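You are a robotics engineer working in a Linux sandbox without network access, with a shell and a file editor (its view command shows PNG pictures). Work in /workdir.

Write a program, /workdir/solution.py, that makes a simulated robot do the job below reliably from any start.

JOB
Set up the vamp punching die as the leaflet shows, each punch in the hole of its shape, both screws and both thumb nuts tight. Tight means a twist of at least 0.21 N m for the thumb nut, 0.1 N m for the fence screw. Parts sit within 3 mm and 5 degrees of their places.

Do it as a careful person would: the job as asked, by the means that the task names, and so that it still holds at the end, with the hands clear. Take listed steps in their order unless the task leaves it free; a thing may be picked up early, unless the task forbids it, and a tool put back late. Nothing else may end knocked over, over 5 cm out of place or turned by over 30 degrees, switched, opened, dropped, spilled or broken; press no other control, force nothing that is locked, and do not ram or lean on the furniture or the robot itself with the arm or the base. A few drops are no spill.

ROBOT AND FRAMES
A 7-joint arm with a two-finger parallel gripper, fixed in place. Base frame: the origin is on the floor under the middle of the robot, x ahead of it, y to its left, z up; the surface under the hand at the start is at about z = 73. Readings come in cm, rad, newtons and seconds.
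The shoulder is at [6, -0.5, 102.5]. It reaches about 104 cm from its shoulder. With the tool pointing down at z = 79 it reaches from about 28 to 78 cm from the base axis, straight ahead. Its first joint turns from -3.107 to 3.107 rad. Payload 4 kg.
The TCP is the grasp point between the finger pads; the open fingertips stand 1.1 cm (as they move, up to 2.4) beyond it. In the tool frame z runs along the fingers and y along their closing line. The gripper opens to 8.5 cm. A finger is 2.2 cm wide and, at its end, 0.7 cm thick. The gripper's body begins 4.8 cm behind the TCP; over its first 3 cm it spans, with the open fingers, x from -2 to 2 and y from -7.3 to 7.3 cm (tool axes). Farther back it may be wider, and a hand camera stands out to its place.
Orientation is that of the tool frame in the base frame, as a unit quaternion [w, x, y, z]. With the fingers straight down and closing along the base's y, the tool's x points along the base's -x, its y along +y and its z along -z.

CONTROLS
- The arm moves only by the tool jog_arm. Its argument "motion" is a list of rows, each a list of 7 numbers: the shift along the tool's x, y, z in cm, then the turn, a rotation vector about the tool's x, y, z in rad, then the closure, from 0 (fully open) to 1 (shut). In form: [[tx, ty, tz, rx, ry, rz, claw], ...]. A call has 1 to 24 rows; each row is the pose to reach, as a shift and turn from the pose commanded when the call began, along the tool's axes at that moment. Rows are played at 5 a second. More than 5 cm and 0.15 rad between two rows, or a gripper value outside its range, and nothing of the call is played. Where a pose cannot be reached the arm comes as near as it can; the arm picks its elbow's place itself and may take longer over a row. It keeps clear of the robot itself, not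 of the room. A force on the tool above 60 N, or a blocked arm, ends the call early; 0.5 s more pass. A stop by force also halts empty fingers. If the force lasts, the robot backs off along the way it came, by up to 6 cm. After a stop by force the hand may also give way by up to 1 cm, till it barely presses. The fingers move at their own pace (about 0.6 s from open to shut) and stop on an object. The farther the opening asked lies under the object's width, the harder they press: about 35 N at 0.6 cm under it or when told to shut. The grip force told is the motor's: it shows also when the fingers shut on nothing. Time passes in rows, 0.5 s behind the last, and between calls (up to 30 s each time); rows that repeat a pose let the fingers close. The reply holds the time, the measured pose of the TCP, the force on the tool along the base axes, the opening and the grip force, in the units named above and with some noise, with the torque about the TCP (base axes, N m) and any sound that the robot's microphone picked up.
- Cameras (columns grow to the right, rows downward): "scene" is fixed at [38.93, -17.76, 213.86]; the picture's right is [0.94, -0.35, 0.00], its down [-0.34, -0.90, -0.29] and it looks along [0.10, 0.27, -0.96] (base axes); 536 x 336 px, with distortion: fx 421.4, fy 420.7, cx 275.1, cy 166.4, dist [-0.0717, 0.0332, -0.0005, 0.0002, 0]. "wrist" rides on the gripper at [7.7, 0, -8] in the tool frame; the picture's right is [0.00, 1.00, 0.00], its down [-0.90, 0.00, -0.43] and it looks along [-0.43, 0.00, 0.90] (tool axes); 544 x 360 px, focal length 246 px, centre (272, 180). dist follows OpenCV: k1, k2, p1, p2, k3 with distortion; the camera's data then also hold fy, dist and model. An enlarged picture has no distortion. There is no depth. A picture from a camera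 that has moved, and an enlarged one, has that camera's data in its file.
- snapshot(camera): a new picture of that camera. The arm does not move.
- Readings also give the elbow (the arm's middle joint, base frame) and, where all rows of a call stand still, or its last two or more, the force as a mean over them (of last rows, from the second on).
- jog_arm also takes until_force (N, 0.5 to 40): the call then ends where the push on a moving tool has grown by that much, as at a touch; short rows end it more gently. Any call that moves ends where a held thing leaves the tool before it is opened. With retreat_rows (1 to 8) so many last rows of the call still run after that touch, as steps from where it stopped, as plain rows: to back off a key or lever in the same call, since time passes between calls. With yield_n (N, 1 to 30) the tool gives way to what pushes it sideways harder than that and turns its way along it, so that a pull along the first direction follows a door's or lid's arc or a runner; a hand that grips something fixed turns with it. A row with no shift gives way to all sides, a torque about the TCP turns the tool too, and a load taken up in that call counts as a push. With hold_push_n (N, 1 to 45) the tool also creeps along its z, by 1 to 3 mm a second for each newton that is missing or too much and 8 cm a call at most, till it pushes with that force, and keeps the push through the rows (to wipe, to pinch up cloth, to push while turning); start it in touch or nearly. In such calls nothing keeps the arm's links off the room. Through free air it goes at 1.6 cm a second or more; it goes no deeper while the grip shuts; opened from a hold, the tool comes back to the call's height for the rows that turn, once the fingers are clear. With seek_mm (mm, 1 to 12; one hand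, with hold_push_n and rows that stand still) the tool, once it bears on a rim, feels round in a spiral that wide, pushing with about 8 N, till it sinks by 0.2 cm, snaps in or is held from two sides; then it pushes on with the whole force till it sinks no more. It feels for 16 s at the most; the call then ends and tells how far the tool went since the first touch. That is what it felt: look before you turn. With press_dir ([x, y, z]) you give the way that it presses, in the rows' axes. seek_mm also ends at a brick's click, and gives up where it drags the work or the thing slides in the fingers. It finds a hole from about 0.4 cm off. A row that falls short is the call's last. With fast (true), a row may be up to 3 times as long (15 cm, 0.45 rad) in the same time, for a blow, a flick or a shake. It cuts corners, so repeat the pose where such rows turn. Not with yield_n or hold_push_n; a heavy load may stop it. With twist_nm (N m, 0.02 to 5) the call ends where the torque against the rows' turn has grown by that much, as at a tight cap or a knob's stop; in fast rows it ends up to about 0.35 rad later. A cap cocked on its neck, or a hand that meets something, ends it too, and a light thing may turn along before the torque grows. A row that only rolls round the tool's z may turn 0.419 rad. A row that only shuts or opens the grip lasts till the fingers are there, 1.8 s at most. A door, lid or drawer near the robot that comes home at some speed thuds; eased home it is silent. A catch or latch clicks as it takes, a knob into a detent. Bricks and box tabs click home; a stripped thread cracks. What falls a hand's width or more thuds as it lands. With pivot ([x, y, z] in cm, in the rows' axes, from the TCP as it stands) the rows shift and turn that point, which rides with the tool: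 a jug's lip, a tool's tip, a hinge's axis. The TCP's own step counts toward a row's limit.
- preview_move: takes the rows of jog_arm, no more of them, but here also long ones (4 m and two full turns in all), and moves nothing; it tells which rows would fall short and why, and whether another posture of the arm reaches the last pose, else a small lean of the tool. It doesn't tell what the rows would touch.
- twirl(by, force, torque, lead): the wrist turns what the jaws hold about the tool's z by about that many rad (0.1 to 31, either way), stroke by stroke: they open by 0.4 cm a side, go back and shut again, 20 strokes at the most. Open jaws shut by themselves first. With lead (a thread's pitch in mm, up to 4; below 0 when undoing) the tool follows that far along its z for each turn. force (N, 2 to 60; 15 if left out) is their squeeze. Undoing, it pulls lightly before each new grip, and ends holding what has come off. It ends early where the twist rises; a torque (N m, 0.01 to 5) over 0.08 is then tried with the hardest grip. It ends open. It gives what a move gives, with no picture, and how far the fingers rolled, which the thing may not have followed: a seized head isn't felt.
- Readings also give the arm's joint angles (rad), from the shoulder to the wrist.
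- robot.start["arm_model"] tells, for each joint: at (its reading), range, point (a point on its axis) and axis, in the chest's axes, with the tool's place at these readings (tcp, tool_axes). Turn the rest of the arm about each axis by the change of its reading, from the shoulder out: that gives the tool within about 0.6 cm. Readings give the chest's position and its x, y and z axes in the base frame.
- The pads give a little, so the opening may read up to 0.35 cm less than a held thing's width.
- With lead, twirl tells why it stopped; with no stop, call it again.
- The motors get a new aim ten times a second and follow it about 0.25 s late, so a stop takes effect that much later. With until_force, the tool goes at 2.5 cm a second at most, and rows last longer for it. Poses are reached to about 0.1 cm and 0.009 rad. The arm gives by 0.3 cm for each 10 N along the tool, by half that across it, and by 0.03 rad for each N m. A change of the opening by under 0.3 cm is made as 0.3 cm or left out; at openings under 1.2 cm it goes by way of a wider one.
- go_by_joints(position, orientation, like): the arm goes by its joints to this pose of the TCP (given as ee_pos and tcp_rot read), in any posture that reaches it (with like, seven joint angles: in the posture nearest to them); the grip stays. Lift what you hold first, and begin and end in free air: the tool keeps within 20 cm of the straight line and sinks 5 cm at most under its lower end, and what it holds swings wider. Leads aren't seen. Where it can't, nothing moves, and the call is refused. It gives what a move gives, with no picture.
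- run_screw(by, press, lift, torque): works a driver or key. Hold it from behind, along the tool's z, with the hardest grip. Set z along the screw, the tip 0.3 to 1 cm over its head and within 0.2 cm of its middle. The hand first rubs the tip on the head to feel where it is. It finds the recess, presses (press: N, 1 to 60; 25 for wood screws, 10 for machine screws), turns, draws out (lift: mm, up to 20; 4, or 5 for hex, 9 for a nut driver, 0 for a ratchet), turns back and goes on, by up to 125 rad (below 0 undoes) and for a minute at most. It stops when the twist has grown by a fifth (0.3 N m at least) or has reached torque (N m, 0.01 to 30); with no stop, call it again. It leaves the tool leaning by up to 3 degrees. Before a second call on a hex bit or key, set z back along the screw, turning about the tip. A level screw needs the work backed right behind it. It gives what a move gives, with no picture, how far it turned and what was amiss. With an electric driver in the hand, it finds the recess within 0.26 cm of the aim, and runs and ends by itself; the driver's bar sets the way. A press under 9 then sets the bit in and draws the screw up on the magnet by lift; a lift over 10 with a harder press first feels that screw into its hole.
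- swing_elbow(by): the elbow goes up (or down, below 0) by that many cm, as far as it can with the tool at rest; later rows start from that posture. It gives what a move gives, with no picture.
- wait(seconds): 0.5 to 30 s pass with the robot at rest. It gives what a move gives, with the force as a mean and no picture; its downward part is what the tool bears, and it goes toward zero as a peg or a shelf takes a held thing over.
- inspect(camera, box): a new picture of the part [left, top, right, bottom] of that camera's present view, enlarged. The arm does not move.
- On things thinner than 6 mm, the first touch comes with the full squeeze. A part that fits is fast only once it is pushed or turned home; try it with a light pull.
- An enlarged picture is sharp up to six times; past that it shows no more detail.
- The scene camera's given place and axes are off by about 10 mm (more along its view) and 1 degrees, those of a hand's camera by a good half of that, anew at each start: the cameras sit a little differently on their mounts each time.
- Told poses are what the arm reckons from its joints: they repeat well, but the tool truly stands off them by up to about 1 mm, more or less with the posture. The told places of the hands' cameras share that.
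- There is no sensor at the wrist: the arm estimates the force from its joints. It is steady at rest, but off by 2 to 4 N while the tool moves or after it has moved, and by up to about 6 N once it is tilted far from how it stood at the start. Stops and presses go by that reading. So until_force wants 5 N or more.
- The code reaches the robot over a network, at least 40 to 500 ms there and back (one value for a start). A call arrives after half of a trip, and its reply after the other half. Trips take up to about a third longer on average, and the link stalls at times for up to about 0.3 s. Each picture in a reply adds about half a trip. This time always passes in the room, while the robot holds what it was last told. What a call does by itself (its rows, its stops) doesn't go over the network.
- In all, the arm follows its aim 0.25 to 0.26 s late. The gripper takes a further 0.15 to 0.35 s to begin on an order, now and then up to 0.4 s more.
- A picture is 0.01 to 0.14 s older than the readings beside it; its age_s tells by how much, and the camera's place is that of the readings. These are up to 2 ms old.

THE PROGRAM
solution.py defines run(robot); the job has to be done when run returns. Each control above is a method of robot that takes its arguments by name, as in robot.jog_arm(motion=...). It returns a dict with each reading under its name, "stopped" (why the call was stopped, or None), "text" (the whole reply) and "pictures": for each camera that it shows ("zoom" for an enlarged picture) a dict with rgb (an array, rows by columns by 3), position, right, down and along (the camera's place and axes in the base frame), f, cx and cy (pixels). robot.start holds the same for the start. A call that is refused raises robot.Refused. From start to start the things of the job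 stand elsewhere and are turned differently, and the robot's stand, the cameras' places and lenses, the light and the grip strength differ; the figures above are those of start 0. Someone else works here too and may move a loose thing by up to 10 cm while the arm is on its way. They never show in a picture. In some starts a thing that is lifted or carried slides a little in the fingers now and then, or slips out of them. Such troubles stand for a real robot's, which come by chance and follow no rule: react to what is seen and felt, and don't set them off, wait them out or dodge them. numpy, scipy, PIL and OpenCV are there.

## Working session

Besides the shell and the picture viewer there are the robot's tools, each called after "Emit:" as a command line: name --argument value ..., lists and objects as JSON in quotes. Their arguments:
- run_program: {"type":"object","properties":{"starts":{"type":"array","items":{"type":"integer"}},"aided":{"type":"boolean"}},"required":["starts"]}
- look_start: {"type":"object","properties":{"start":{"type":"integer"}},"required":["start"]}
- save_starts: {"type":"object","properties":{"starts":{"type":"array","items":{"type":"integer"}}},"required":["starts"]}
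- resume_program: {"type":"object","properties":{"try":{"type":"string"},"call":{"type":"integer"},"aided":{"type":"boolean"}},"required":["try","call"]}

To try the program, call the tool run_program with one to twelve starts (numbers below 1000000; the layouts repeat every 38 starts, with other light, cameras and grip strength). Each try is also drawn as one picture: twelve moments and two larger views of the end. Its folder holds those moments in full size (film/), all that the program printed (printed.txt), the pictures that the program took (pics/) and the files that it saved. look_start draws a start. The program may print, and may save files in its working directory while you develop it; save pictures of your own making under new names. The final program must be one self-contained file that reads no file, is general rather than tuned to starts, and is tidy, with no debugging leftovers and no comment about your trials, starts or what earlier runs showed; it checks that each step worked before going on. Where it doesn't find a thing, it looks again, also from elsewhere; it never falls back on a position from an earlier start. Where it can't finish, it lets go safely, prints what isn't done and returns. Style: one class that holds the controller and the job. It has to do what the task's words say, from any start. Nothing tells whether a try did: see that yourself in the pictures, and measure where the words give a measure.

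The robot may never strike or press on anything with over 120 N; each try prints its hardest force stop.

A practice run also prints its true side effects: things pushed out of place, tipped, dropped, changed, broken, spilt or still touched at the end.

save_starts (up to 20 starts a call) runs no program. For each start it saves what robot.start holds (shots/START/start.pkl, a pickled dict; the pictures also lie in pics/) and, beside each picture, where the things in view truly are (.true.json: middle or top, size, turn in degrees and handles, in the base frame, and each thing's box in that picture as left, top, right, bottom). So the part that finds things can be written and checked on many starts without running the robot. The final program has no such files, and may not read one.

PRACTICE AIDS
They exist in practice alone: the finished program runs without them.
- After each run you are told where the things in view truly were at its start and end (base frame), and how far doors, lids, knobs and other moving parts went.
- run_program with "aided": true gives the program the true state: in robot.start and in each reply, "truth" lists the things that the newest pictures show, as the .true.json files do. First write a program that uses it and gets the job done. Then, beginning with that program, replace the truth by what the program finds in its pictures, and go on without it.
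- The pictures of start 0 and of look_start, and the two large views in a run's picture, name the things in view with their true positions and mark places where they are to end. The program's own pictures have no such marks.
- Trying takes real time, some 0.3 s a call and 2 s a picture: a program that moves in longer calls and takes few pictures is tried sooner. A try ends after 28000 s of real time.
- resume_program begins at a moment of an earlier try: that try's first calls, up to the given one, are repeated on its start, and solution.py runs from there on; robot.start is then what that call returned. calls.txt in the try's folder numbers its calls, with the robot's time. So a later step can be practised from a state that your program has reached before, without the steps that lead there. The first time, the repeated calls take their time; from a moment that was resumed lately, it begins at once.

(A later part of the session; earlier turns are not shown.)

```bash
cd /workdir && cat src/e_class.py
```

```text
# ---------------------------------------------------------------- the job

class Setback(Exception):
    """A move did not work out."""


class DieSetter:
    """Finds the die and its parts with the hand's camera and puts them together.

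    A thing is a record of its sort and its place, whether it is trusted to be there and whether it is seated.
    """

    def __init__(self, robot):
        self.robot = robot
        self.troubles = Setback, robot.Refused, ValueError, cv2.error
        self.read(robot.start)
        self.goal = self.here
        self.claw = 1 - min(self.opening / FULL_OPENING, 1)
        self.lens = robot.start['pictures']['wrist']
        self.told_mount = inv(self.here) @ self.told_eye(self.lens)
        self.correction, self.balance = np.eye(4), np.ones(3, np.float32)
        self.board = self.base = self.backdrop = self.room = self.held = None
        self.steps = [Record(sort=sort, seat=seat, thing=None, tries=0, heights=[], firm=False, tight=False)
                      for sort, seat in LEAFLET_STEPS]
        self.things = []
        self.surveys = 0
        self.outdated = True

    # ------------------------------------------------------------ moving

    def read(self, reply):
        self.here = pose(reply['ee_pos'], Rotation.from_quat(np.roll(reply['tcp_rot'], -1)).as_rotvec())
        self.joints = np.array(reply['joint angles'])
        self.opening = reply['grip_width']
        return reply

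    def set_opening(self, opening):
        self.claw = float(np.clip(1 - opening / FULL_OPENING, 0, 1))
        self.read(self.robot.jog_arm(motion=[[0] * 6 + [self.claw]]))

    def play(self, poses, **guards):
        """Takes the tool through the poses. Returns why it stopped early, or None."""
        stopped = None
        while poses and not stopped:
            back, rows = inv(self.goal), []
            for place in poses[:24]:
                step = back @ place
                if rows and norm(turn_of(step)) > 1.5:
                    break
                rows.append([*step[:3, 3], *turn_of(step), self.claw])
            reply = self.read(self.robot.jog_arm(motion=rows, **guards))
            stopped = reply['stopped'] or ('a pose is out of reach' if 'out of reach' in reply['text'] else None)
            self.goal, poses = self.here if stopped else poses[len(rows) - 1], poses[len(rows):]
        if self.held and (self.opening < self.held.least or 'left the tool' in (stopped or '')):
            lost = self.held.thing
            self.forget(lost)
            self.release()
            raise Setback(f'the {lost.sort.name} has slipped out')
        return stopped

    def move(self, poses):
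        """Goes through free air and comes to rest."""
        stopped = self.play(poses + poses[-1:] * 2)
        if stopped:
            raise Setback(stopped)
        self.goal = between(self.goal, self.here, 0.5)

    def lack(self, tool):
        """How much higher than this pose the hand and what it holds have to be for free travel."""
        if self.room is None:
            return 0
        points = np.concatenate(hand_points(1, 6))
        if self.held:
            points = np.r_[points, carry(self.held.pose, self.held.thing.sort.body.points)]
        return sunk(self.room.near, carry(tool, points)) + 1.2

    def route(self, target):
        """Poses along a way that clears everything: up, over and down to the target. None if there is none."""
        start, step = self.goal, 2.5 if self.held else 4.5
        ends = raised(start, self.lack(start)), target
        for _ in range(20):
            way = swing(*ends, self.joints, step)
            lacking = max(map(self.lack, way))
            if lacking < 0.3:
                up = line(start, ends[0], step) + [ends[0]] if ends[0] is not start else []
                down = [ends[1]] + line(ends[1], target, step) if ends[1] is not target else []
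                return up + way + down
            level = min(end[2, 3] for end in ends) + lacking + 0.5
            ends = [raised(end, level - end[2, 3]) for end in ends]
        return None

    def travel(self, target):
        """Goes to the target, or as low over it as is safe."""
        if abs(self.joints[2]) > 0.6:
            self.read(self.robot.swing_elbow(by=30))
        target = raised(target, self.lack(target))
        way = self.route(target)
        if way is None or self.lack(target) > 1:
            raise Setback('the way is not free')
        self.move(way)

    def take_posture(self, target):
        """Goes to a pose in free air with the elbow straight up."""
        with suppress(self.robot.Refused):
            self.read(self.robot.go_by_joints(
                position=target[:3, 3].tolist(), like=joints_for(target).tolist(),
                orientation=np.roll(Rotation.from_matrix(target[:3, :3]).as_quat(), 1).tolist()))
            self.goal = self.here
        self.travel(target)

    @staticmethod
    def backed_off(tool, distance):
        """The pose moved as nearly upward as the fingers can slide along what is between them."""
        return nudged(tool, unit(Z - tool[2, 1] * tool[:3, 1]) * distance)

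    def lower(self, tool, slowly, force):
        """Brings the tool down to this pose, the last cm slowly, or till it meets the force. Returns the way left."""
        above, near = self.backed_off(tool, max(slowly, 2.5)), self.backed_off(tool, slowly)
        way = line(self.goal, above, 2) + line(above, near, 1) if self.goal[2, 3] > above[2, 3] + 0.3 else []
        self.play(way + line((way or [self.goal])[-1], tool, 0.24) + [tool] * 2, until_force=force)
        return self.here[2, 3] - tool[2, 3]

    def press(self, poses, force, **guards):
        """Takes the tool through the poses while it pushes straight down."""
        self.play(poses, hold_push_n=force, press_dir=(-self.goal[2, :3]).tolist(), **guards)
        self.goal = self.here

    def withdraw(self):
        self.move(line(self.goal, self.backed_off(self.goal, 2.5), 0.9))

    # ------------------------------------------------------------ looking

    @staticmethod
    def told_eye(picture):
        return np.r_[np.c_[picture['right'], picture['down'], picture['along'], picture['position']], [[0, 0, 0, 1]]]

    @property
    def mount(self):
        return self.told_mount @ self.correction

    def photo(self, points, margin):
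        """A picture of the hand's camera that is enlarged to these points and a margin (cm) round them."""
        lens = self.lens
        size = np.array(lens['rgb'].shape[1::-1])
        seen = carry(inv(self.here @ self.mount), points)
        pixels = project(Record(f=lens['f'], centre=(lens['cx'], lens['cy'])), seen)
        span = np.ptp(pixels, axis=0) + 2 * margin * lens['f'] / seen[:, 2].mean()
        half = size / 2 * np.clip((span / size).max(), 1 / 6, 0.99)
        middle = np.clip((pixels.min(0) + pixels.max(0)) / 2, half, size - half)
        reply = self.robot.inspect(camera='wrist', box=np.r_[middle - half, middle + half].tolist())
        picture = reply['pictures']['zoom']
        told = self.told_eye(picture)
        return Record(rgb=picture['rgb'], f=picture['f'], centre=np.array([picture['cx'], picture['cy']]) - 0.5,
                      scale=picture['f'] / seen[:, 2].mean(), told=told, eye=told @ self.correction,
                      opening=self.opening, balance=self.balance, blockers=[(fingers(self.opening), inv(self.mount))])

    def viewpoint(self, point, yaw, distance, lean=(0, 0, 0)):
        """A pose from which the camera sees the point above the fingers, looking down but for the lean."""
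        sight = carry(self.mount, unit(np.array([0, -0.24, 1])) * distance)
        options = []
        for extra in deg(np.arange(-40, 51, 5)):
            tool = pose(point, outward(point, -90) * extra) @ pose(turn=lean) @ hand(yaw, deg(12)) @ pose(-sight)
            options.append((-abs(extra) - 2 * strain(tool) - 0.1 * max(0, self.lack(tool)), tool))
        return best_of(options)[1]

    def look_round(self, middle, distance, turn, subjects):
        """Two pictures of each subject (its points): from left and right of the middle, or as turned (degrees)."""
        axis, views = outward(middle, turn), []
        for lean in sorted((-22, 22), key=lambda lean: lean * np.cross(axis, self.here[:3, 3] - middle)[2]):
            self.travel(self.viewpoint(middle, bearing(middle), distance, axis * deg(lean)))
            views.append([self.photo(points, 1.6) for points in subjects])
        return list(zip(*views))

    def look_at_die(self, turn, height=3, *subjects):
        """Two pictures of the whole die and two of each subject on it."""
        place = self.base.place
        return self.look_round(carry(place, Z * height), 25, turn, [carry(place, BASE.body.points), *subjects])

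    def calibrate_on_fingers(self):
        """Finds where the camera really sits on the hand, and its colour cast, from how it sees the grey fingers."""
        views = []
        for opening in (7, 1.2):
            self.set_opening(opening)
            view = self.photo(carry(self.here @ PAD_FRAME, pads(self.opening).points), 1.1)
            views.append(changed(view, eye=np.eye(4), blockers=[]))
            grey = view.rgb[open_pixels(view) == 0].mean(0) + 1
            self.balance = np.float32(grey.max() / grey)
        for reach, step in ((2.6, 0.16), (0.7, 0.06)):
            shifts, place = grid_of(step, 0.6 * reach, 0.6 * reach, reach), inv(self.mount) @ PAD_FRAME
            score = sum(slide([view], pads(view.opening), [place], [shifts], 0.6 * step) for view in views)
            place = nudged(place, shifts[score.argmax()])
            figures, (support, _) = align(
                [(view, pads(view.opening), lambda figures: pose(figures[:3], figures[3:]) @ place) for view in views],
                [0.3] * 3 + [0.01] * 3, (0.2, 0.2, 0.15, 0.1, 0.1, 0.05, 0.05))
            self.correction = inv(self.told_mount) @ PAD_FRAME @ inv(pose(figures[:3], figures[3:]) @ place)
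        return support.min()

    def calibrate_on_die(self, views, place):
        """Turns the camera about the finger pads till its views of the base agree. Returns their support and its place.

        Each view may be off by a little, as the arm is not quite where it reckons.
        """
        pivot = pose(inv(self.mount)[:3, 3])

        def corrected(figures):
            return self.correction @ pivot @ pose(turn=figures[:3]) @ inv(pivot)

        def moved(figures):
            return nudged(place, figures[3:6], Z * figures[6])

        def seen_from(i):
            return lambda figures: (pose((*figures[7 + 2 * i:9 + 2 * i], 0))
                                    @ inv(views[i].told @ corrected(figures)) @ moved(figures))

        figures, (support, _) = align([(view, BASE.body, seen_from(i)) for i, view in enumerate(views)],
                                      [0.005] * 3 + [1, 1, 1, 0.05] + [0.03] * 2 * len(views),
                                      (0.2, 0.2, 0.15, 0.1, 0.1, 0.05, 0.05))
        self.correction = corrected(figures)
        return support.min(), moved(figures)

    def seek_die(self, heading):
        """Looks for the die's base in this direction and calibrates the camera on it. Returns its place."""
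        middle = carry(pose(SHOULDER * (1, 1, 0), Z * heading), [53, 0, 73.5])
        self.take_posture(self.viewpoint(middle, heading, 46))
        on_fingers = self.calibrate_on_fingers()
        area = pose(middle, Z * heading) @ pose((-24, -42, 0.4))
        views = [self.photo(carry(area, [(4, side, 0), (44, side + 44, 0)]), 0) for side in (0, 40)]
        place, views = best_of(find_base(views, area, (48, 84)))[1], []
        for yaw, lean in deg([(-80, 0), (0, -18), (80, 0), (20, 28)]):
            self.travel(self.viewpoint(carry(place, Z * 3), yaw_of(place[:, 1]) + yaw, 28, place[:3, 0] * lean))
            views.append(self.photo(carry(place, BASE.body.points), 1.5))
            place = best_pose(views, BASE.body, [place], grid_of(0.2, 1.4, 1.4, 1.4), 0.15)
            place = refine(views, BASE.body, place, (1, 1, 1, 0, 0, 0.05), (0.4, 0.3, 0.2))[1]
        on_die, place = self.calibrate_on_die(views, place)
        self.note('calib', on_fingers, on_die, self.correction[:3, 3], turn_of(self.correction), place[:3, 3], turn_of(place))
        if min(on_fingers, on_die) < 0.3:
            raise Setback('the die is not there')
        return place

    def set_board(self, place):
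        """Takes the die's base to be at this place, in the middle of the board."""
        self.board, self.backdrop = place, (BACKDROP, place)
        self.base = Record(sort=BASE, place=place, seated=True, trusted=True, support=0.6)
        self.things = [self.base]
        self.chart()

    def feel_level(self):
        """Touches the base with the shut fingers, which tells its height better than the pictures do."""
        point = carry(self.board, Z * (BASE.grip[1] + tip_reach(0)))
        self.claw = 1
        self.travel(raised(pose(point) @ hand(bearing(point)), 3))
        error = self.lower(pose(point - 0.5 * Z) @ hand(bearing(point)), 1, 7) - 0.5
        self.withdraw()
        self.note('level', self.board[2, 3], error)
        if abs(error) < 0.35:
            self.set_board(nudged(self.board, Z * error))

    def find_die(self):
        """Finds the die's base, and with it the board."""
        for heading in bearing(self.here[:3, 3]) + deg([0, -30, 30, -15, 15, -55]):
            with suppress(*self.troubles):
                self.set_board(self.seek_die(heading))
                self.feel_level()
                return
        raise Setback('the die is not to be found')

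    def find_leaflet(self):
        """Finds the leaflet's stand. Till then the hand keeps away from all that is behind the board's rail."""
        board = self.board
        places = [board @ pose((0, 21, -0.9), Z * turn) @ pose(turn=X * deg(60)) for turn in deg(np.arange(-24, 25, 2))]
        shifts = grid_of(0.7, 21, 7, 0) @ board[:3, :3].T
        for lean in deg([38, 25]):
            self.travel(self.viewpoint(carry(board, (0, 25, 8)), yaw_of(board[:, 1]), 46, board[:3, 0] * lean))
            views = [self.photo(carry(places[12], LEAFLET.points), 12)]
            support, place = refine(views, LEAFLET, best_pose(views, LEAFLET, places, shifts, 0.5),
                                    (1, 1, 0.3, 0.03, 0.03, 0.05), (1.5, 1, 0.7, 0.5))
            self.note('leaflet', support, self.where(place))
            if support > 0.5:
                self.backdrop = STAND, place
                self.chart()
                return

    def bodies(self, but=None):
        known = [(thing.sort.bulk, thing.place) for thing in self.things if thing.trusted and thing is not but]
        return known + [(LETTERING, self.base.place)]

    def chart(self, but=None):
        """Maps the heights of all that is known."""
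        bodies = [(thing.sort.bulk, thing.place) for thing in self.things if thing is not but]
< truncated lines 292-455 >
...cted)), self.opening)
        return held.pose is not expected

    def put(self, place, seating):
        """Brings the held part to the place, feeling for the way in if that is its seat, and lets it go."""
        held, sort = self.held, self.held.thing.sort
        tool = tool_for(held.grip, sort, place, self.room)
        if tool is None:
            raise Setback(f'there is no room to put the {sort.name} down')
        place = tool @ inv(held.grip.pose)
        self.travel(raised(place @ inv(held.pose), 3))
        if self.has_slid():
            if seating and hand_costs(place @ inv(held.pose), held.grip, self.room, 0.2)[0] == np.inf:
                raise Setback(f'the {sort.name} has slid in the fingers')
            self.travel(raised(place @ inv(held.pose), 3))
        tool = place @ inv(held.pose)
        short = self.lower(tool, sunk(self.room.roomy, carry(place, sort.body.points)) + 0.6, 12 if seating else 6)
        self.note('put', round(short, 2), self.where(tool), self.joints)
        if seating and short > 0.4:
            self.press([self.goal] * 3, 10, seek_mm=5)
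            self.note('sought', (self.here - tool)[:3, 3])
            if self.here[2, 3] - tool[2, 3] > 0.4:
                raise Setback(f'the {sort.name} does not go into its seat')
        held.thing.place = nudged(place, -Z * sort.drop * seating)
        if seating and sort is SCREW:
            self.lead_to_thread(held.thing, sort.drop + (self.goal - tool)[2, 3])
        self.release()

    def lead_to_thread(self, screw, height):
        """Draws the held screw, and with it the fence, over its thread, then lowers it as far as the fingers can go."""
        aside = min(carry(self.base.place, THREADS) - screw.place[:3, 3], key=norm) * (1, 1, 0)
        tool = nudged(self.goal, aside)
        self.play([tool] * 2, until_force=7)
        deeper = room_below(tool, self.held.grip, self.room, height)
        self.lower(nudged(tool, -Z * deeper), deeper, 7)
        self.note('led', aside @ self.base.place[:3, :3], round(deeper, 2), round((tool - self.here)[2, 3], 2))

    def release(self):
        self.set_opening(self.held.grip.opening)
        self.held = None
        self.withdraw()

    def set_aside(self):
        """Puts what the hand holds down on a free spot."""
        held, sort = self.held, self.held.thing.sort
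        self.withdraw()
        places = [stop.place for stop in resting_places(sort, held.origin, self.room.wide)] + [held.origin]
        reachable = (place for place in places if tool_for(held.grip, sort, place, self.room) is not None)
        self.put(next(reachable, held.origin), False)

    def shift(self, thing, seat):
        """Takes a thing to its seat, or else to where it can be gripped better. Returns whether it could."""
        self.chart(but=thing)
        for gap in (0.35, 0.17):
            grip, place = choose_grip(thing.sort, thing.place, seat, self.room, gap)
            if grip:
                self.note('plan', thing.sort.name, grip.costs, grip.width, gap, 'seat' if place is seat else self.where(place))
                self.grasp(thing, grip)
                self.withdraw()
                self.put(place, place is seat)
                return True
        return False

    def slide_fence(self, thing, seat):
        """Slides the fence to its seat if it lies by it, as screws may stand in it. Returns whether it could.

        It turns about the hole that is nearest to home. If it hangs over the base's edge it is raised level first.
        """
        start, end = way_home(thing.place, seat)
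        if norm((start - end)[:2, 3]) > 1.5 or abs(start - end)[2, 3] > 0.55 or start[2, 2] < np.cos(deg(15)):
            return False
        self.chart(but=thing)
        grip = cheapest(narrowed(narrowed(grips(FENCE, 0.35), FENCE, thing.place, self.room), FENCE, seat, self.room))
        if not grip:
            return False
        self.grasp(thing, grip)
        first, (start, end) = self.goal, way_home(self.goal @ self.held.pose, seat)
        level = nudged(start, turn=np.cross(start[:3, 2], Z) * (thing.place[2, 3] < seat[2, 3] - 0.1))
        end = nudged(level, (end - level)[:3, 3] * (1, 1, 0), Z * turn_of(end @ inv(level)))
        way = [place @ inv(start) @ first for place in line(start, level, 0.15) + line(level, end, 0.15)]
        self.play(way + way[-1:] * 2, until_force=10)
        self.note('slid', self.goal is way[-1], (end - start)[:3, 3] @ self.base.place[:3, :3], turn_of(end @ inv(start)))
        self.relocate(thing, self.goal @ inv(first) @ thing.place)
        self.release()
        return True

    def drag(self, thing):
        """Presses the shut fingers on a part and draws it to where there is room for them. Returns whether it could."""
        tool, shift = choose_drag(thing.sort, thing.place, self.room)
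        if tool is None:
            return False
        self.note('drag', self.where(tool), shift @ self.board[:3, :3])
        self.claw = 1
        self.travel(raised(tool, 3))
        self.lower(nudged(tool, -0.4 * Z), 1.2, 5)
        end = nudged(self.goal, shift)
        self.press([self.goal] * 3 + line(self.goal, end, 0.25) + [end], 8)
        self.withdraw()
        thing.place = nudged(thing.place, shift if thing.sort.turns else shift / 2)
        return True

    def clear_neighbour(self, thing):
        """Takes the nearest loose part away from a thing. Returns whether it could."""
        def distance(other):
            ends = [carry(one.place, one.sort.body.points[::4]) for one in (thing, other)]
            return norm(ends[0][:, None] - ends[1], axis=2).min()

        loose = [other for other in self.things if not other.seated and other.sort.name in PART_NAMES]
        for other in sorted(loose, key=distance):
            if other is not thing and distance(other) < 6:
                self.note('neighbour', other.sort.name)
                self.examine(other)
                if self.shift(other, None):
                    self.examine(other)
                    return True
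        return False

    def recover(self):
        """Frees the hand after a setback and looks whether the die has been pushed."""
        if self.held:
            self.set_aside()
        if not self.outdated:
            self.chart()
            self.follow_die(self.look_at_die(0)[0])

    # ------------------------------------------------------------ the leaflet's steps

    @staticmethod
    def is_seated(step):
        return bool(step.thing and step.thing.seated)

    def open_steps(self):
        """The steps that are not done, the next one first. Of a pair of screws or nuts the higher one is turned."""
        def order(step):
            return PART_NAMES.index(step.sort.name), -step.thing.place[2, 3] if self.is_seated(step) else -np.inf

        return sorted((step for step in self.steps if not self.is_seated(step) or step.sort.thread and not step.tight),
                      key=order)

    def seat(self, step):
        """Where the step's part has to go: on the base, or for a screw into the fence's hole."""
        seat = self.base.place @ step.seat
        if step.sort is SCREW:
            holes = carry(self.steps[0].thing.place, [X * 4.5, X * -4.5]) - seat[:3, 3]
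            seat = nudged(seat, min(holes, key=norm) * (1, 1, 0))
        return seat

    @staticmethod
    def leeway(step):
        """By how many times its play a part may seem to be off: more when it is seen so again and again."""
        return min(1 + 0.1 * step.tries, 1.8)

    def sits(self, thing, step, extra=0.0):
        """Whether the thing is in the step's seat, or screwed down from there."""
        seat, leeway = self.seat(step), self.leeway(step) + extra
        if step.sort.thread:
            seat = nudged(seat, Z * min(0, thing.place[2, 3] - seat[2, 3]))
        gap, angle = likeness(step.sort, thing.place, seat)
        return gap < leeway * step.sort.play[0] and angle < leeway * deg(step.sort.play[1])

    def candidate(self, step):
        """The loose thing to go on with; the board is surveyed if none is known."""
        def loose():
            return [thing for thing in self.things if thing.sort is step.sort and not thing.seated]

        if self.outdated or not loose():
            self.survey()
        if not loose():
            step.tries += 2
            raise Setback(f'no {step.sort.name} is to be found')
        return min(loose(), key=lambda thing: (not thing.trusted, norm((thing.place - self.seat(step))[:3, 3])))

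    def install(self, step):
        """Brings a part one move nearer to the step's seat, or sees that it is there."""
        sort, thing = step.sort, self.candidate(step)
        self.examine(thing)
        seat = self.seat(step)
        if self.sits(thing, step):
            step.thing, thing.seated = thing, True
            self.note('SEATED', sort.name, self.where(thing.place))
            if not (sort is FENCE or sort.thread):
                thing.place = seat
        elif not (sort is FENCE and self.slide_fence(thing, seat) or self.shift(thing, nudged(seat, Z * sort.drop))
                  or self.drag(thing) or self.clear_neighbour(thing)):
            raise Setback(f'the {sort.name} cannot be gripped')

    def tighten(self, step):
        """Turns a screw or nut on for a while, or sees that it is tight: down, and firm against the torque."""
        thing, thread = step.thing, step.sort.thread
        self.examine(thing)
        thing.seated = self.sits(thing, step)
        home = self.base.place @ step.seat @ pose(-Z * thread.length)
        left = (thing.place - home)[2, 3]
        step.firm = step.tight = step.firm and thing.seated and left < 0.22 * self.leeway(step)
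        step.heights = (step.heights[-2:] + [left]) * bool(thing.seated)
        if thing.seated and not step.tight and self.is_seated(self.steps[0]):
            opening = self.straddle(thing, home)
            if len(step.heights) == 3 and step.heights[0] - left < 0.12:
                step.heights = []
                self.start_thread(thing, home)
            else:
                step.firm = self.turn_down(thing, home) > thread.tight * (1.35 if step.tries < 10 else 1.1)
            self.set_opening(opening)
            self.withdraw()

    def straddle(self, thing, home):
        """Brings the fingers down round the head of a screw or nut, on the thread's axis. Returns their opening."""
        sort, width = thing.sort, np.ptp(thing.sort.outline[:, 0])
        self.chart(but=thing)
        left, yaw = (thing.place - home)[2, 3], bearing(home[:3, 3])
        aside = (carry(thing.place, Z * sort.grip[0]) - home[:3, 3]) * (1, 1, 0)
        if norm(aside) > 0.1:
            # The fingers close bit by bit along the way the head is off, which sets it straight.
            yaw += wrap(2 * (yaw_of(aside) - yaw) + np.pi) / 2
        # The fingertips reach past the head's lower edge, or as far as what is under it lets them.
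        height = sort.grip[0] + np.clip(left - 0.3, -0.1, 0.3) + tip_reach(width)
        tool, opening = pose(carry(home, Z * height)) @ hand(yaw), width + 0.8 + 2 * norm(aside)
        self.claw = 1 - opening / FULL_OPENING
        self.travel(raised(tool, 3))
        short = self.lower(tool, 0.8, 7)
        if short > 0.35:
            raise Setback(f'the fingers meet something over the {sort.name}')
        self.move([nudged(tool, Z * (max(short, 0) + 0.03))])
        for narrower in np.arange(opening - 0.35, width + 0.25, -0.35) if norm(aside) > 0.1 else ():
            self.set_opening(narrower)
        return opening

    def start_thread(self, thing, home):
        """Pulls lightly at a screw or nut that does not go on; if it comes off, sets it on its thread anew."""
        first = self.here
        above = nudged(self.goal, Z * (thing.sort.thread.length + 0.4 - (thing.place - home)[2, 3]))
        self.set_opening(0)
        if not self.play(line(self.goal, above, 0.1) + [above] * 2, until_force=8):
            self.lower(nudged(above, -0.5 * Z), 0.5, 6)
        self.note('pulled', (self.here - first)[2, 3], self.opening)
        thing.place = nudged(thing.place, Z * (self.here - first)[2, 3])

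    def turn_down(self, thing, home):
        """Twirls a screw or nut toward its home with the fingers. Returns the torque that it took."""
        thread, width = thing.sort.thread, np.ptp(thing.sort.outline[:, 0])
        headroom = -sunk(self.room.ground, carry(self.here, hand_points(width, width + 0.8)[0]))
        lead = thread.lead * np.clip(headroom / 0.3, 0.1, 1)
        reply = self.read(self.robot.twirl(by=20, force=15, lead=float(lead), torque=thread.torque))
        self.goal, stopped = self.here, reply['stopped'] or ''
        self.note('twirl', reply['stopped'], reply['fingers rolled'], 'left', round((thing.place - home)[2, 3], 2), 'lead', round(lead, 2))
        advance = 0.1 * thread.lead * reply['fingers rolled'] / (2 * np.pi)
        thing.place = nudged(home, Z * max(0, (thing.place - home)[2, 3] - advance))
        if 'torque asked' in stopped:
            return thread.torque
        return max(map(float, re.findall(r'at about (\d*\.?\d+) N m', stopped)), default=0)

    def assemble(self):
        """Does the leaflet's steps in their order, trying again after each setback."""
        trouble = None
        while self.open_steps():
            step = self.open_steps()[0]
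            step.tries += 1
            if step.tries > (28 if step.sort.thread else 20):
                raise Setback(trouble or f'the {step.sort.name} does not get into its place')
            try:
                if trouble:
                    self.recover()
                step, trouble = self.open_steps()[0], None
                (self.tighten if self.is_seated(step) else self.install)(step)
            except self.troubles as setback:
                trouble = str(setback)
                self.note('SETBACK', trouble, '' if isinstance(setback, Setback) else __import__('traceback').format_exc())

    def let_go(self):
        """Puts down what the hand may still hold and takes the hand up, clear of everything."""
        with suppress(*self.troubles):
            if self.held:
                self.set_aside()
        with suppress(*self.troubles):
            if self.held:
                self.lower(nudged(self.goal, Z * (self.board[2, 3] + 2 - self.goal[2, 3])), 3, 6)
                self.release()
            self.travel(raised(self.goal, 6))

    def work(self):
        try:
            self.find_die()
            with suppress(*self.troubles):
                self.find_leaflet()
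            self.assemble()
            print('The die is set up; both screws and both thumb nuts are tight.')
        except self.troubles as setback:
            print(f'Stopped, as {setback}. Not done:', ', '.join(
                f'tightening a {step.sort.name}' if self.is_seated(step) else f'fitting a {step.sort.name}'
                for step in self.open_steps()))
        self.let_go()
```

```bash
cd /workdir && sed -n 290,457p src/e_class.py
```

```text
        """Maps the heights of all that is known."""
        bodies = [(thing.sort.bulk, thing.place) for thing in self.things if thing is not but]
        self.room = surroundings(relief(self.board[:3, 3], [(BOARD, self.board), self.backdrop] + bodies))

    def footing(self, but=None):
        """The map of what a loose part may rest on; the fence does not rest on the screws that stand in it."""
        bodies = [pair for pair in self.bodies(but) if not (but and but.sort is FENCE and pair[0] is SCREW.bulk)]
        return widened(relief(self.board[:3, 3], [(BOARD, self.board)] + bodies), -0.1)

    def backing(self, views, place):
        """How well the views bear out the die at this place, with all that is seated on it."""
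        motion = place @ inv(self.base.place)
        parts = [(thing.sort.body, motion @ thing.place) for thing in self.things if thing.seated]
        return np.average([refine(amid(views, parts[:i] + parts[i + 1:]), *part, (0.1, 0.1, 0.1, 0, 0, 0), (0.15,))[0]
                           for i, part in enumerate(parts)], weights=[body.radius for body, _ in parts])

    def relocate(self, carrier, place):
        """Takes a flat thing to be at this place, with all that stands on it."""
        back, half = inv(carrier.place), carrier.sort.outline.max(0)
        for thing in self.things:
            if (abs(back @ thing.place)[:2, 3] < half).all():
                thing.place = place @ back @ thing.place

    def follow_die(self, views):
        """Corrects the place of the base, which is loose on the board, and of all that is on it."""
        base = self.base
        place = track(amid(views, self.bodies(base)), BASE, base.place)[1]
        support = self.backing(views, place)
        if support < 0.7 * base.support:
            fits = find_base(views, base.place @ pose((-25, -20, 0)), (50, 40))
            places = [nudged(afar, Z * (base.place - afar)[2, 3]) for _, afar in fits]
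            rival, afar = best_of((self.backing(views, afar), afar) for afar in places)
            if rival > max(1.3 * support, BASE.sure):
                self.relocate(base, afar)
                support, place = rival, track(amid(views, self.bodies(base)), BASE, afar)[1]
        self.note('die', round(support, 2), self.where(place, True))
        if support < BASE.sure:
            self.outdated = True
            raise Setback('the die is not where it was')
        base.support = support
        self.relocate(base, place)
        fence = self.steps[0]
        if self.is_seated(fence) and not any(step.firm for step in self.steps):
            support, place = track(amid(views, self.bodies(fence.thing)), FENCE, fence.thing.place)
            self.relocate(fence.thing, place)
            fence.thing.seated = support > FENCE.sure and self.sits(fence.thing, fence, 0.4)
            self.note('fence', round(support, 2), self.where(fence.thing.place), fence.thing.seated)

    def survey(self):
        """Looks over the whole board from three sides, each time from other places, and finds what is on it."""
        columns = (-28, 0, 28) if self.surveys % 3 < 2 else (-42, -14, 14, 42)
        way = (-1) ** self.surveys
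        self.surveys += 1
        views = []
        for column, (forward, sideways), row in product(columns, ((14, -19), (-15, 0), (14, 19)), (7, -15.5)):
            tile = self.board @ pose((column, row, 1))
            lean = tile[:3, :3] @ deg([way * forward + 0.6 * (row + 5), sideways - 0.4 * column, 0])
            self.travel(self.viewpoint(tile[:3, 3], yaw_of(tile[:, 1]), 37, lean))
            views.append(self.photo(carry(tile, np.c_[diamond(1) * (24, 17.5), np.zeros(4)]), 0.4))
        if self.surveys > 1:
            views += [view for turn in (45, 135) for view in self.look_at_die(turn)[0]]
            self.follow_die(views)
        self.find_things(views)

    def sockets(self, sort):
        """The holes and seats in which a part of this sort may stand without being known to."""
        holes = [thing.place @ hole for thing in self.things for other, hole in thing.sort.sockets if other is sort]
        return holes + [self.base.place @ step.seat for step in self.steps
                        if step.sort is sort and step.tries and not self.is_seated(step)]

    def find_things(self, views):
        """Finds anew all that is not yet seated."""
        self.things = [thing for thing in self.things if thing.seated]
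        area, extent = self.board @ pose((-54, -27, 0)), (108, 46)
        edges_at = lru_cache(lambda height: plan_edges(views, area @ pose(Z * height), extent, 0.3))
        for sort in FLAT_SORTS + SMALL_SORTS:
            count = sort.count - sum(thing.sort is sort for thing in self.things)
            if not count:
                continue
            seen = amid(views, self.bodies() + [self.backdrop] + [(FLOOR, self.board)] * (sort is SCREW))
            if sort.colour:
                fits = find_small(seen, sort, count, area, extent, self.footing())
            else:
                fits = find_flat(seen, edges_at, sort, self.footing())
            fits = distinct(sort, fits + [find_seated(seen, sort, socket) for socket in self.sockets(sort)])
            self.note('found', sort.name, np.array([support for support, _ in fits]))
            spare = 2 * (sum(support > sort.sure for support, _ in fits) < count)
            for support, place in fits[:count + spare]:
                gaps = [norm(carry(thing.place, thing.sort.body.middle) - carry(place, sort.body.middle))
                        for thing in self.things]
                if support > 0.75 * sort.sure and min(gaps) > 0.9:
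                    trusted = count > 0 and support > sort.sure
                    self.things.append(Record(sort=sort, place=place, seated=False, trusted=trusted))
                    count -= 1
        self.outdated = False
        self.chart()

    def examine(self, thing):
        """Looks closely at a thing from two sides, or from four, and corrects its place. Forgets it if it is gone."""
        sort, views = thing.sort, []
        self.chart()
        for turn in (0, 90):
            middle, points = carry(thing.place, sort.body.middle), carry(thing.place, sort.body.points)
            on_die = carry(inv(self.base.place), middle)
            if (abs(on_die[:2]) < (11, 6)).all():
                wide, close = self.look_at_die(turn, on_die[2], points)
                self.follow_die(wide)
                close = [steadied(view, whole, self.base.place)
                         for view, whole in zip(close, amid(wide, self.bodies(self.base)))]
            else:
                close, = self.look_round(middle, 20 if sort.colour else 25, turn, [points])
            views += close
            seen, ground = amid(views, self.bodies(thing)), self.footing(thing)
            support, place = locate(seen, sort, thing.place, ground)
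            self.note('examine', sort.name, round(support, 2), self.where(place), 'was', self.where(thing.place))
            if support > sort.sure + 0.03 * (not turn):
                thing.place, thing.trusted = settled(seen, sort, place, ground), True
                return
            if support < 0.4 * sort.sure:
                break
        self.forget(thing)
        raise Setback(f'the {sort.name} is not where it was')

    def forget(self, thing):
        """Gives up a place at which a thing is not; if it surely was there, all loose things have to be found anew."""
        self.things = [other for other in self.things if other is not thing]
        self.outdated |= thing.trusted
        thing.seated = False

    # ------------------------------------------------------------ handling

    def grasp(self, thing, grip):
        """Takes hold of a thing, after a last look from right above."""
        sort = thing.sort
        tool = tool_for(grip, sort, thing.place, self.room)
        self.claw = 1 - max(grip.opening, 4) / FULL_OPENING
        self.travel(raised(tool, 4.5))
        views = amid([self.photo(carry(thing.place, sort.body.points), 1.2)], self.bodies(thing))
        support, place = refine(views, sort.body, thing.place, (0.1, 0.1, 0, 0, 0, 0.03), (0.15, 0.1, 0.08))
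        self.note('last look', round(support, 2), (place - thing.place)[:3, 3], 'tool', self.where(tool), self.joints)
        if support < 0.6 * sort.sure:
            raise Setback(f'the {sort.name} has moved')
        tool = place @ inv(thing.place) @ tool
        self.set_opening(grip.opening)
        short = self.lower(tool, 0.8, 7)
        if short > 0.35:
            raise Setback(f'the fingers meet something over the {sort.name}')
        if self.goal is not tool:
            self.move([nudged(self.goal, Z * 0.12)])
        missed = (inv(self.here) @ tool)[:3, 3] * (1, 0, 1)
        self.set_opening(0)
        self.note('gripped', round(short, 2), self.opening, round(grip.width, 2), missed)
        if not -0.4 - sort.give < self.opening - grip.width < 0.3:
            self.set_opening(grip.opening)
            self.withdraw()
            raise Setback(f'the fingers did not close on the {sort.name}')
        self.held = Record(thing=thing, grip=grip, pose=nudged(inv(grip.pose), missed), origin=thing.place,
                           down=-tool[2, :3], least=max(0.3, self.opening - 0.6))

    def has_slid(self):
        """Looks how the part sits in the fingers now. Returns whether that has changed."""
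        held, expected = self.held, self.held.pose
        view = changed(self.photo(carry(self.here @ expected, held.thing.sort.body.points), 1.3), eye=self.mount)
        pinch = Z * (tip_reach(held.grip.width) - 0.75)
        held.pose = find_in_hand(view, held.thing.sort, expected, pinch, [held.down, -self.here[2, :3]])
        self.note('in hand', (held.pose - expected)[:3, 3], turn_of(held.pose @ inv(expected)), self.opening)
        return held.pose is not expected
```

```bash
cd /workdir && cat src/c_1parts.py && cat src/d_arm.py && cat dev/run_y.py && cat dev/hooks.py && cat dev/run_main.py
```

```text
# ---------------------------------------------------------------- the die's parts

def kind(name, *prisms, count=1, turns=0, flips=False, colour=None, lying=90, sure=0.38, drop=0.0, give=0.0,
         play=None, thread=None):
    """A sort of thing, best held by its first prism. It looks the same after 1/turns of a turn (0: any turn).

    Small parts have a colour and lie at an angle (degrees) when they fall over. From a support of sure on, a match
    in the pictures is trusted. A part is let go by drop over its seat, and a grip squashes it by give. It counts as
    seated within its play (cm, degrees). A thread has a lead (mm), a length to go and the torque to reach.
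    """
    body = shape(*prisms, spacing=0.14 if colour else 0.3, colour=colour, painted=len(prisms) if thread else 1)
    outline, bottom, top = prisms[0][:3]
    balance = np.average([corners.mean(0) for corners in body.corners], axis=0,
                         weights=[cv2.contourArea(np.float32(prism[0])) * (prism[2] - prism[1]) for prism in prisms])
    return Record(name=name, body=body, bulk=body, count=count, turns=turns, flips=flips, colour=colour, drop=drop,
                  give=give, thread=thread, sure=sure, lying=deg(lying), prisms=prisms, outline=outline,
                  grip=(bottom, top), balance=balance, play=play or (0.3, 4.5 if colour else 1.5),
                  spot=body.middle if colour == 'grey' else Z * (bottom + top) / 2, sockets=[])


def both(outline, x, y=0):
    return [outline + (-x, y), outline + (x, y)]


def punch(name, shank, head, count, turns, colour, drop=0.6):
    return kind(name, (head, 2.3, 3.7), (shank, 0.25, 2.3), (shank * 0.6, 0, 0.25),
                count=count, turns=turns, colour=colour, drop=drop)


POST_HOLES = both(disc(1.1), 8.4)
THREADS = (-4.5, -3.7, 1.6), (4.5, -3.7, 1.6)
BASE = kind('base', (oblong(20.4, 10, rounding=0.58), 0, 1.6, *both(disc(0.58), 4.5, -3.7)),
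            *[(post, 1.6, 6.6) for post in both(disc(1), 8.4, 1.5)],
            *[(thread, 6.6, 8.55) for thread in both(disc(0.8), 8.4, 1.5)],
            *[(dowel, 1.6, 2.3) for dowel in both(disc(0.5), 5.9, 1.5)], turns=1, sure=0.11)
FENCE = kind('fence', (oblong(12.4, 1.8, rounding=0.2), 0, 1, *both(disc(0.68), 4.5)), turns=2, play=(0.1, 0.8))
PAD = kind('pad', (oblong(13.8, 4.6, rounding=0.4), 0, 1, *both(disc(0.7), 5.9)), turns=2)
GUIDE = kind('guide plate', (oblong(19.8, 5.6, rounding=0.5), 0, 1, *POST_HOLES, *both(disc(0.9), 4.6, 1.3),
                             *both(diamond(0.8), 1.5, 1.3), *both(oblong(1.3, 0.6), 3.1, -1.3), disc(1.2, 0, -1.3)),
             turns=1)
STRIKE = kind('strike plate', (oblong(19.8, 4.4, rounding=0.5), 0, 0.8, *POST_HOLES), (disc(2.6), 0.8, 2.4), turns=2)
SCREW = kind('screw', (disc(1.1), 1.77, 2.1), (disc(0.56), 0.1, 1.77), (disc(0.35), 0, 0.1),
             (disc(0.85), 2.1, 2.22, disc(0.58)), count=2, colour='grey', lying=82, drop=0.5, play=(0.5, 21),
             thread=Record(lead=1, length=0.57, tight=0.1, torque=0.17))
SPRING = kind('spring', (disc(2.4), 0, 2.4, disc(1.1)), count=2, flips=True, colour='red', drop=0.1, give=0.5)
BUSH = kind('bush', (disc(1.9), 0, 1.4, disc(1.1)), count=2, flips=True, colour='bronze', drop=0.1)
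NUT = kind('thumb nut', (disc(3), 0.5, 1.6, disc(0.8)), (disc(1.8), 0, 0.5), count=2, colour='black', drop=-0.1,
           play=(0.3, 8), thread=Record(lead=1.25, length=0.72, tight=0.21, torque=0.32))
BOSS = shape(NUT.prisms[1], spacing=0.14)
LARGE = punch('large punch', disc(1.1), disc(1.7), 1, 0, 'red')
SLOT = punch('slot punch', oblong(1.2, 0.5), oblong(1.7, 1.2), 2, 2, 'blue', drop=1)
DIAMOND = punch('diamond punch', oblong(0.7, 0.7), oblong(1.2, 1.2), 2, 4, 'green')
ROUND = punch('round punch', disc(0.8), disc(1.4), 2, 0, 'gold')
RACK = kind('rack', (oblong(18.4, 8.4, rounding=0.4), 0, 1.2, disc(0.9, -4.8, 2.5), diamond(0.8, 0, 2.5),
                     oblong(1.3, 0.6, 4.8, 2.5), oblong(1.3, 0.6, -7.2, -2.5), disc(1.2, -2.4, -2.5),
                     disc(0.9, 2.4, -2.5), diamond(0.8, 7.2, -2.5)), turns=1)
BLOCK = kind('screw block', (oblong(8, 2.65, rounding=0.3), 0, 1.2, *both(disc(0.6), 2.2)), turns=2)
DRIVER = kind('screwdriver', (oblong(10.4, 3.1, -4.45, rounding=1.1), 1.1, 1.5), (oblong(10, 0.6, 5.75), 1.1, 1.5),
              turns=1, sure=0.25)
DRIVER.bulk = shape((oblong(11.2, 3.7, -4.45), 0, 3.4), (oblong(10.5, 1, 5.75), 0, 2), spacing=99)
LETTERING = shape((oblong(6.4, 1, 0, -1.8), 1.55, 1.6), spacing=99, colour='grey')
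BOARD = shape((oblong(88.8, 38.8, 0, -4), -0.9, 0), (oblong(88.8, 1.5, 0, 14.65), 0, 1.2), spacing=1)
FLOOR = shape((oblong(130, 9, 0, -29.7), -1, -0.9), spacing=99)
LEAFLET = shape((oblong(41.8, 30.4, 0, 15.2), -0.1, 0), spacing=1)
STAND = shape((oblong(43, 32, 0, 15.2), -3, 0.5), spacing=99)
BACKDROP = shape(*[(oblong(90, 20, 0, 28 + 2.3 * step), 0, 4 + 4 * step) for step in range(7)], spacing=99)
FLAT_SORTS = GUIDE, RACK, STRIKE, PAD, FENCE, BLOCK, DRIVER
SMALL_SORTS = SPRING, LARGE, SLOT, DIAMOND, ROUND, BUSH, NUT, SCREW


def pair(sort, x, y, z, angle=0):
    return [(sort, pose((side * x, y, z), Z * angle)) for side in (-1, 1)]


LEAFLET_STEPS = [
    (FENCE, pose((0, -3.7, 1.6))), *pair(SCREW, 4.5, -3.7, 1.43), (PAD, pose((0, 1.5, 1.6))),
    *pair(SPRING, 8.4, 1.5, 1.6), (GUIDE, pose((0, 1.5, 4))), *pair(DIAMOND, 1.5, 2.8, 2.7, np.pi / 4),
    *pair(SLOT, 3.1, 0.2, 2.7), (LARGE, pose((0, 0.2, 2.7))), *pair(ROUND, 4.6, 2.8, 2.7),
    *pair(BUSH, 8.4, 1.5, 5), (STRIKE, pose((0, 1.5, 6.4))), *pair(NUT, 8.4, 1.5, 7.92)]
FENCE.sockets, BLOCK.sockets = pair(SCREW, 4.5, 0, -0.17), pair(SCREW, 2.2, 0, 0.57)
RACK.sockets = [(sort, pose((x, y, 0), Z * np.pi / 4 * (sort is DIAMOND))) for sort, x, y in (
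    (ROUND, -4.8, 2.5), (DIAMOND, 0, 2.5), (SLOT, 4.8, 2.5),
    (SLOT, -7.2, -2.5), (LARGE, -2.4, -2.5), (ROUND, 2.4, -2.5), (DIAMOND, 7.2, -2.5))]
PART_NAMES = [sort.name for sort, _ in LEAFLET_STEPS]


# ---------------------------------------------------------------- the arm and its hand

SHOULDER, UPPER_ARM, FOREARM, WRIST_TO_TCP = np.array([6, 0, 102.5]), 42.08, 31.44, 30.95
FULL_OPENING = 8.5
PAD_FRAME = np.eye(4)[:, [2, 0, 1, 3]]


def hand(yaw, pitch=0):
    """The hand pointing down with its camera toward yaw, then pitched toward the camera's side."""
    return pose(turn=Z * (yaw + np.pi)) @ pose(turn=Y * (np.pi + pitch))


def tool_at(joints):
    """The tool's pose for joint angles that keep the elbow in the arm's upright plane."""
    q1, q2, _, q4, q5, q6, q7 = joints
    return (pose(SHOULDER, Z * q1) @ pose(turn=Y * q2) @ pose(Z * UPPER_ARM, Y * q4) @ pose(Z * FOREARM, -Z * q5)
            @ pose(turn=Y * q6) @ pose(Z * WRIST_TO_TCP, Z * (np.pi - q7)))


def postures(tool):
    """The inverses of tool_at, with the wrist bent either way; beyond the arm's reach, the stretched arm's."""
    x, y, z = tool[:3, 3] - WRIST_TO_TCP * tool[:3, 2] - SHOULDER
    bend = (x * x + y * y + z * z - UPPER_ARM ** 2 - FOREARM ** 2) / (2 * UPPER_ARM * FOREARM)
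    q1, q4 = np.arctan2(y, x), np.arccos(min(0.98, max(-0.8, bend)))
    q2 = np.arctan2(np.hypot(x, y), z) - np.arctan2(FOREARM * np.sin(q4), UPPER_ARM + FOREARM * np.cos(q4))
    wrist = (pose(turn=Z * q1) @ pose(turn=Y * (q2 + q4))).T @ tool
    return [np.array([q1, q2, 0, q4, -np.arctan2(way * wrist[1, 2], way * wrist[0, 2]),
                      way * np.arccos(min(1, wrist[2, 2])), np.arctan2(way * wrist[2, 1], way * wrist[2, 0])])
            for way in (1, -1)]


def awkwardness(joints):
    _, q2, _, q4, q5, q6, q7 = joints
    roll = max(abs(q7), abs(q7 + q5) * (abs(q6) < 0.4))
    spare = np.array([q2 + 0.35, q4 - 0.25, 2.48 - q4, 2.0 - abs(q5), abs(q6) - 0.2, 1.95 - abs(q6), 2.75 - roll])
    return 100 * (spare.min() < 0) + (0.3 - spare).clip(0).sum() + 0.03 * abs(q7) + 0.3 * (q6 < 0)


def joints_for(tool):
    return min(postures(tool), key=awkwardness)


def strain(tool):
    """How awkward the pose is for the arm: 0 when easy, infinite when out of range."""
    least = min(map(awkwardness, postures(tool)))
    return least if least < 100 else np.inf


def raised(tool, rise):
    """The pose that much higher, or as near to that as the arm gets."""
    if rise <= 0:
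        return tool
    joints = joints_for(nudged(tool, Z * rise))
    joints[5] = np.clip(joints[5], -1.97, 1.97)
    return tool_at(joints)


def bearing(point):
    return yaw_of(point - SHOULDER)


def outward(point, turn=0):
    """The level direction away from the robot at this point, turned to the left by so many degrees."""
    return carry(pose(turn=Z * (bearing(point) + deg(turn))), X)


def tip_reach(opening):
    """How far the fingertips stand beyond the TCP."""
    return np.sqrt(5.9 ** 2 - (opening / 2 - 0.49) ** 2) - 3.4


def pads(opening):
    """The two finger pads with their rubber faces, in PAD_FRAME."""
    middle = tip_reach(opening) - 1.875
    rounded, square = oblong(3.75, 2.2, middle, rounding=0.48), oblong(3.75, 2.2, middle)
    outline = np.r_[rounded[:4], square[1:3], rounded[12:]]
    return shape(*[(outline, *sorted(side * (opening / 2 + np.array(layer))))
                   for side in (-1, 1) for layer in ((0, 0.15), (0.15, 0.66))], spacing=0.13)


def fingers(opening):
    """What the hand hides from its own camera, in the tool's frame."""
    tip = tip_reach(opening)
    return shape(*[(finger, tip - 6, tip + 0.03) for finger in
                   (oblong(2.26, 1.5, 0, side * (opening / 2 + 0.72)) for side in (-1, 1))],
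                 *[(oblong(3, 5, 0, side * (opening / 2 + 2.8)), -9, tip - 3.3) for side in (-1, 1)], spacing=9)


def between(start, end, share):
    return nudged(start, share * (end[:3, 3] - start[:3, 3]), share * turn_of(end @ inv(start)))


def line(start, end, step):
    """Poses along the straight way, at most step apart."""
    count = int(max(norm(end[:3, 3] - start[:3, 3]) / step, norm(turn_of(end @ inv(start))) / 0.13)) + 1
    return [between(start, end, (i + 1) / count) for i in range(count)]


def swing(start, end, joints, step):
    """Poses along the way on which all joints turn evenly, from about the given angles on."""
    first = joints + min((wrap(posture - joints) for posture in postures(start)), key=norm)
    last = joints_for(end)
    count = 4
    while True:
        poses = [tool_at(first + (last - first) * i / count) for i in range(count + 1)]
        longest = max(max(norm(b[:3, 3] - a[:3, 3]) / step, norm(turn_of(b @ inv(a))) / 0.14)
                      for a, b in zip(poses, poses[1:]))
        if longest <= 1:
            return line(start, poses[1], step + 0.1) + poses[2:-1] + line(poses[-2], end, step + 0.1)
        count = int(count * longest) + 1
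import traceback
def run(robot):
    s = Dev(robot); s.load('/workdir/runs/034_start36/state_t727.pkl'); s.goal = s.here
    def mz(n): return np.array([s.read(s.robot.wait(seconds=0.5))['moment'][2] for _ in range(n)])
    def truth():
        r = s.robot.snapshot(camera='wrist'); T = r['truth']
        return [-t['yaw'] for t in T if 'fence screw' in t['name'] and norm(np.array(t['centre'])[:2] - home[:2, 3]) < 3][0]
    try:
        step = s.steps[1]
        thing, th = step.thing, step.sort.thread; width = np.ptp(thing.sort.outline[:, 0])
        s.follow_die(s.look_at_die(0)[0]); home = s.base.place @ step.seat @ pose(-Z * th.length)
        s.chart(but=thing)
        tool = pose(carry(home, Z * (thing.sort.grip[0] + 0.04 + tip_reach(width)))) @ hand(yaw_of(s.base.place[:, 1]) + deg(20))
        at = lambda h: tool @ pose(turn=Z * deg(h))
        s.claw = 1 - (width + 0.8) / FULL_OPENING
        s.travel(raised(tool, 3)); s.lower(tool, 3, 7)
        def undo():
            for k in range(6):
                if truth() < 32: break
                s.move(line(s.goal, at(35), 1)); s.set_opening(0); s.play([at(35 - 2 * i) for i in range(1, 13)]); s.set_opening(width + 0.8)
            s.note('undone', truth())
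        undo(); out = []; a = truth()
        for k in range(22):
            s.move(line(s.goal, at((a - 32) % 30 + (30 if (a - 32) % 30 < 5 else 0)), 1))
            s.set_opening(0); m = mz(4); s.set_opening(width + 0.5); b = mz(1); a = truth(); out.append('%.0f:%.2f' % (a, m.mean() - b.mean()))
        s.note('static', *out)
        undo()
        for force in (2, 4, 7, 11, 15, 22, 30, 44, 60):
            out = []
            for k in range(3):
                s.move(line(s.goal, at(7 * k - 5), 1))
                r = s.read(s.robot.twirl(by=0.65, force=force, torque=0.08)); s.goal = s.here
                out.append('%.0f (%.2f %s)' % (truth(), r['fingers rolled'], (r['stopped'] or '')[-22:]))
            s.note('force', force, *out)
        s.withdraw()
    except Exception: s.note(traceback.format_exc())


# ======== development hooks
import pickle, time
np.set_printoptions(precision=3, suppress=True, linewidth=200)
class Spy:
    def __init__(s, robot): s.r = robot; s.calls = 0; s.time = robot.start['time_s']; s.f = open('calls.log', 'w'); s.truth = robot.start.get('truth')
    def __getattr__(s, name):
        a = getattr(s.r, name)
        if name in ('start', 'Refused'): return a
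        def call(**kw):
            s.calls += 1
            try: r = a(**kw)
            except s.r.Refused as e: print(s.calls, name, kw, 'REFUSED', e, file=s.f, flush=True); raise
            s.time = r.get('time_s', s.time)
            if name != 'inspect': print(s.calls, name, len(kw.get('motion', [])), {k: v for k, v in kw.items() if k != 'motion'}, r['text'].replace('\n', ' | ')[:900], file=s.f, flush=True)
            return r
        return call
class Dev(DieSetter):
    def __init__(s, robot):
        s.log = open('log.txt', 'w'); s.shots = []; s.t0 = time.time()
        if 'wrist' not in robot.start.get('pictures', {}): robot.start['pictures'] = robot.snapshot(camera='wrist')['pictures']
        super().__init__(Spy(robot))
    def note(s, *a): print('[%d t%.0f r%.0f c%.0f]' % (s.robot.calls, s.robot.time, time.time() - s.t0, time.process_time()), *a, file=s.log, flush=True)
    def photo(s, *a, **k):
        v = super().photo(*a, **k); v.n = len(s.shots); s.shots.append(0); print('   v%d' % v.n, file=s.log, end='')
        pickle.dump(vars(v), open('v%03d.pkl' % v.n, 'wb')); return v
    def where(s, place, board=False):
        D = inv(s.board if board else s.base.place) @ place
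        return '[%.2f %.2f %.2f t%.0f h%.1f]' % (*D[:3, 3], np.degrees(np.arccos(np.clip(D[2, 2], -1, 1))), np.degrees(np.arctan2(D[1, 0], D[0, 0])))
    def save(s, name):
        st = {k: getattr(s, k) for k in ('board', 'balance', 'correction', 'told_mount', 'goal', 'claw', 'surveys', 'outdated', 'backdrop', 'lens')}
        st['things'] = [{**vars(t), 'sort': t.sort.name} for t in s.things]
        st['steps'] = [dict(tries=p.tries, firm=p.firm, tight=p.tight, thing=next((i for i, t in enumerate(s.things) if t is p.thing), None)) for p in s.steps]
        pickle.dump(st, open('state_%s.pkl' % name, 'wb')); s.note('STATE', name, 'call', s.robot.calls)
    def load(s, path):
        st = pickle.load(open(path, 'rb')); kinds = {k.name: k for k in FLAT_SORTS + SMALL_SORTS + (BASE,)}
        st['things'] = [Record(**{**t, 'sort': kinds[t['sort']]}) for t in st['things']]
        for p, q in zip(s.steps, st.pop('steps')): vars(p).update(q); p.thing = None if q['thing'] is None else st['things'][q['thing']]
        vars(s).update(st); s.base = s.things[0]; s.chart()
import traceback
class Run(Dev):
    def install(s, step):
        super().install(step)
        if s.is_seated(step): s.save('i%d' % [i for i, p in enumerate(s.steps) if p is step][0])
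    def tighten(s, step):
        super().tighten(step); s.note('TIGHT' if step.tight else 'turned', s.where(step.thing.place)); s.save('t%d' % s.robot.calls)
    def survey(s):
        if s.surveys >= 10: raise RuntimeError('too many surveys')
        super().survey()
    def find_things(s, views):
        super().find_things(views); s.note([t.sort.name[:5] + '?' * (not t.trusted) + s.where(t.place) for t in s.things if t.sort is s.open_steps()[0].sort or not t.trusted]); s.save('s%d' % s.surveys)
def run(robot):
    s = Run(robot)
    try: s.work()
    except Exception: s.note(traceback.format_exc()); print('stopped early')
```

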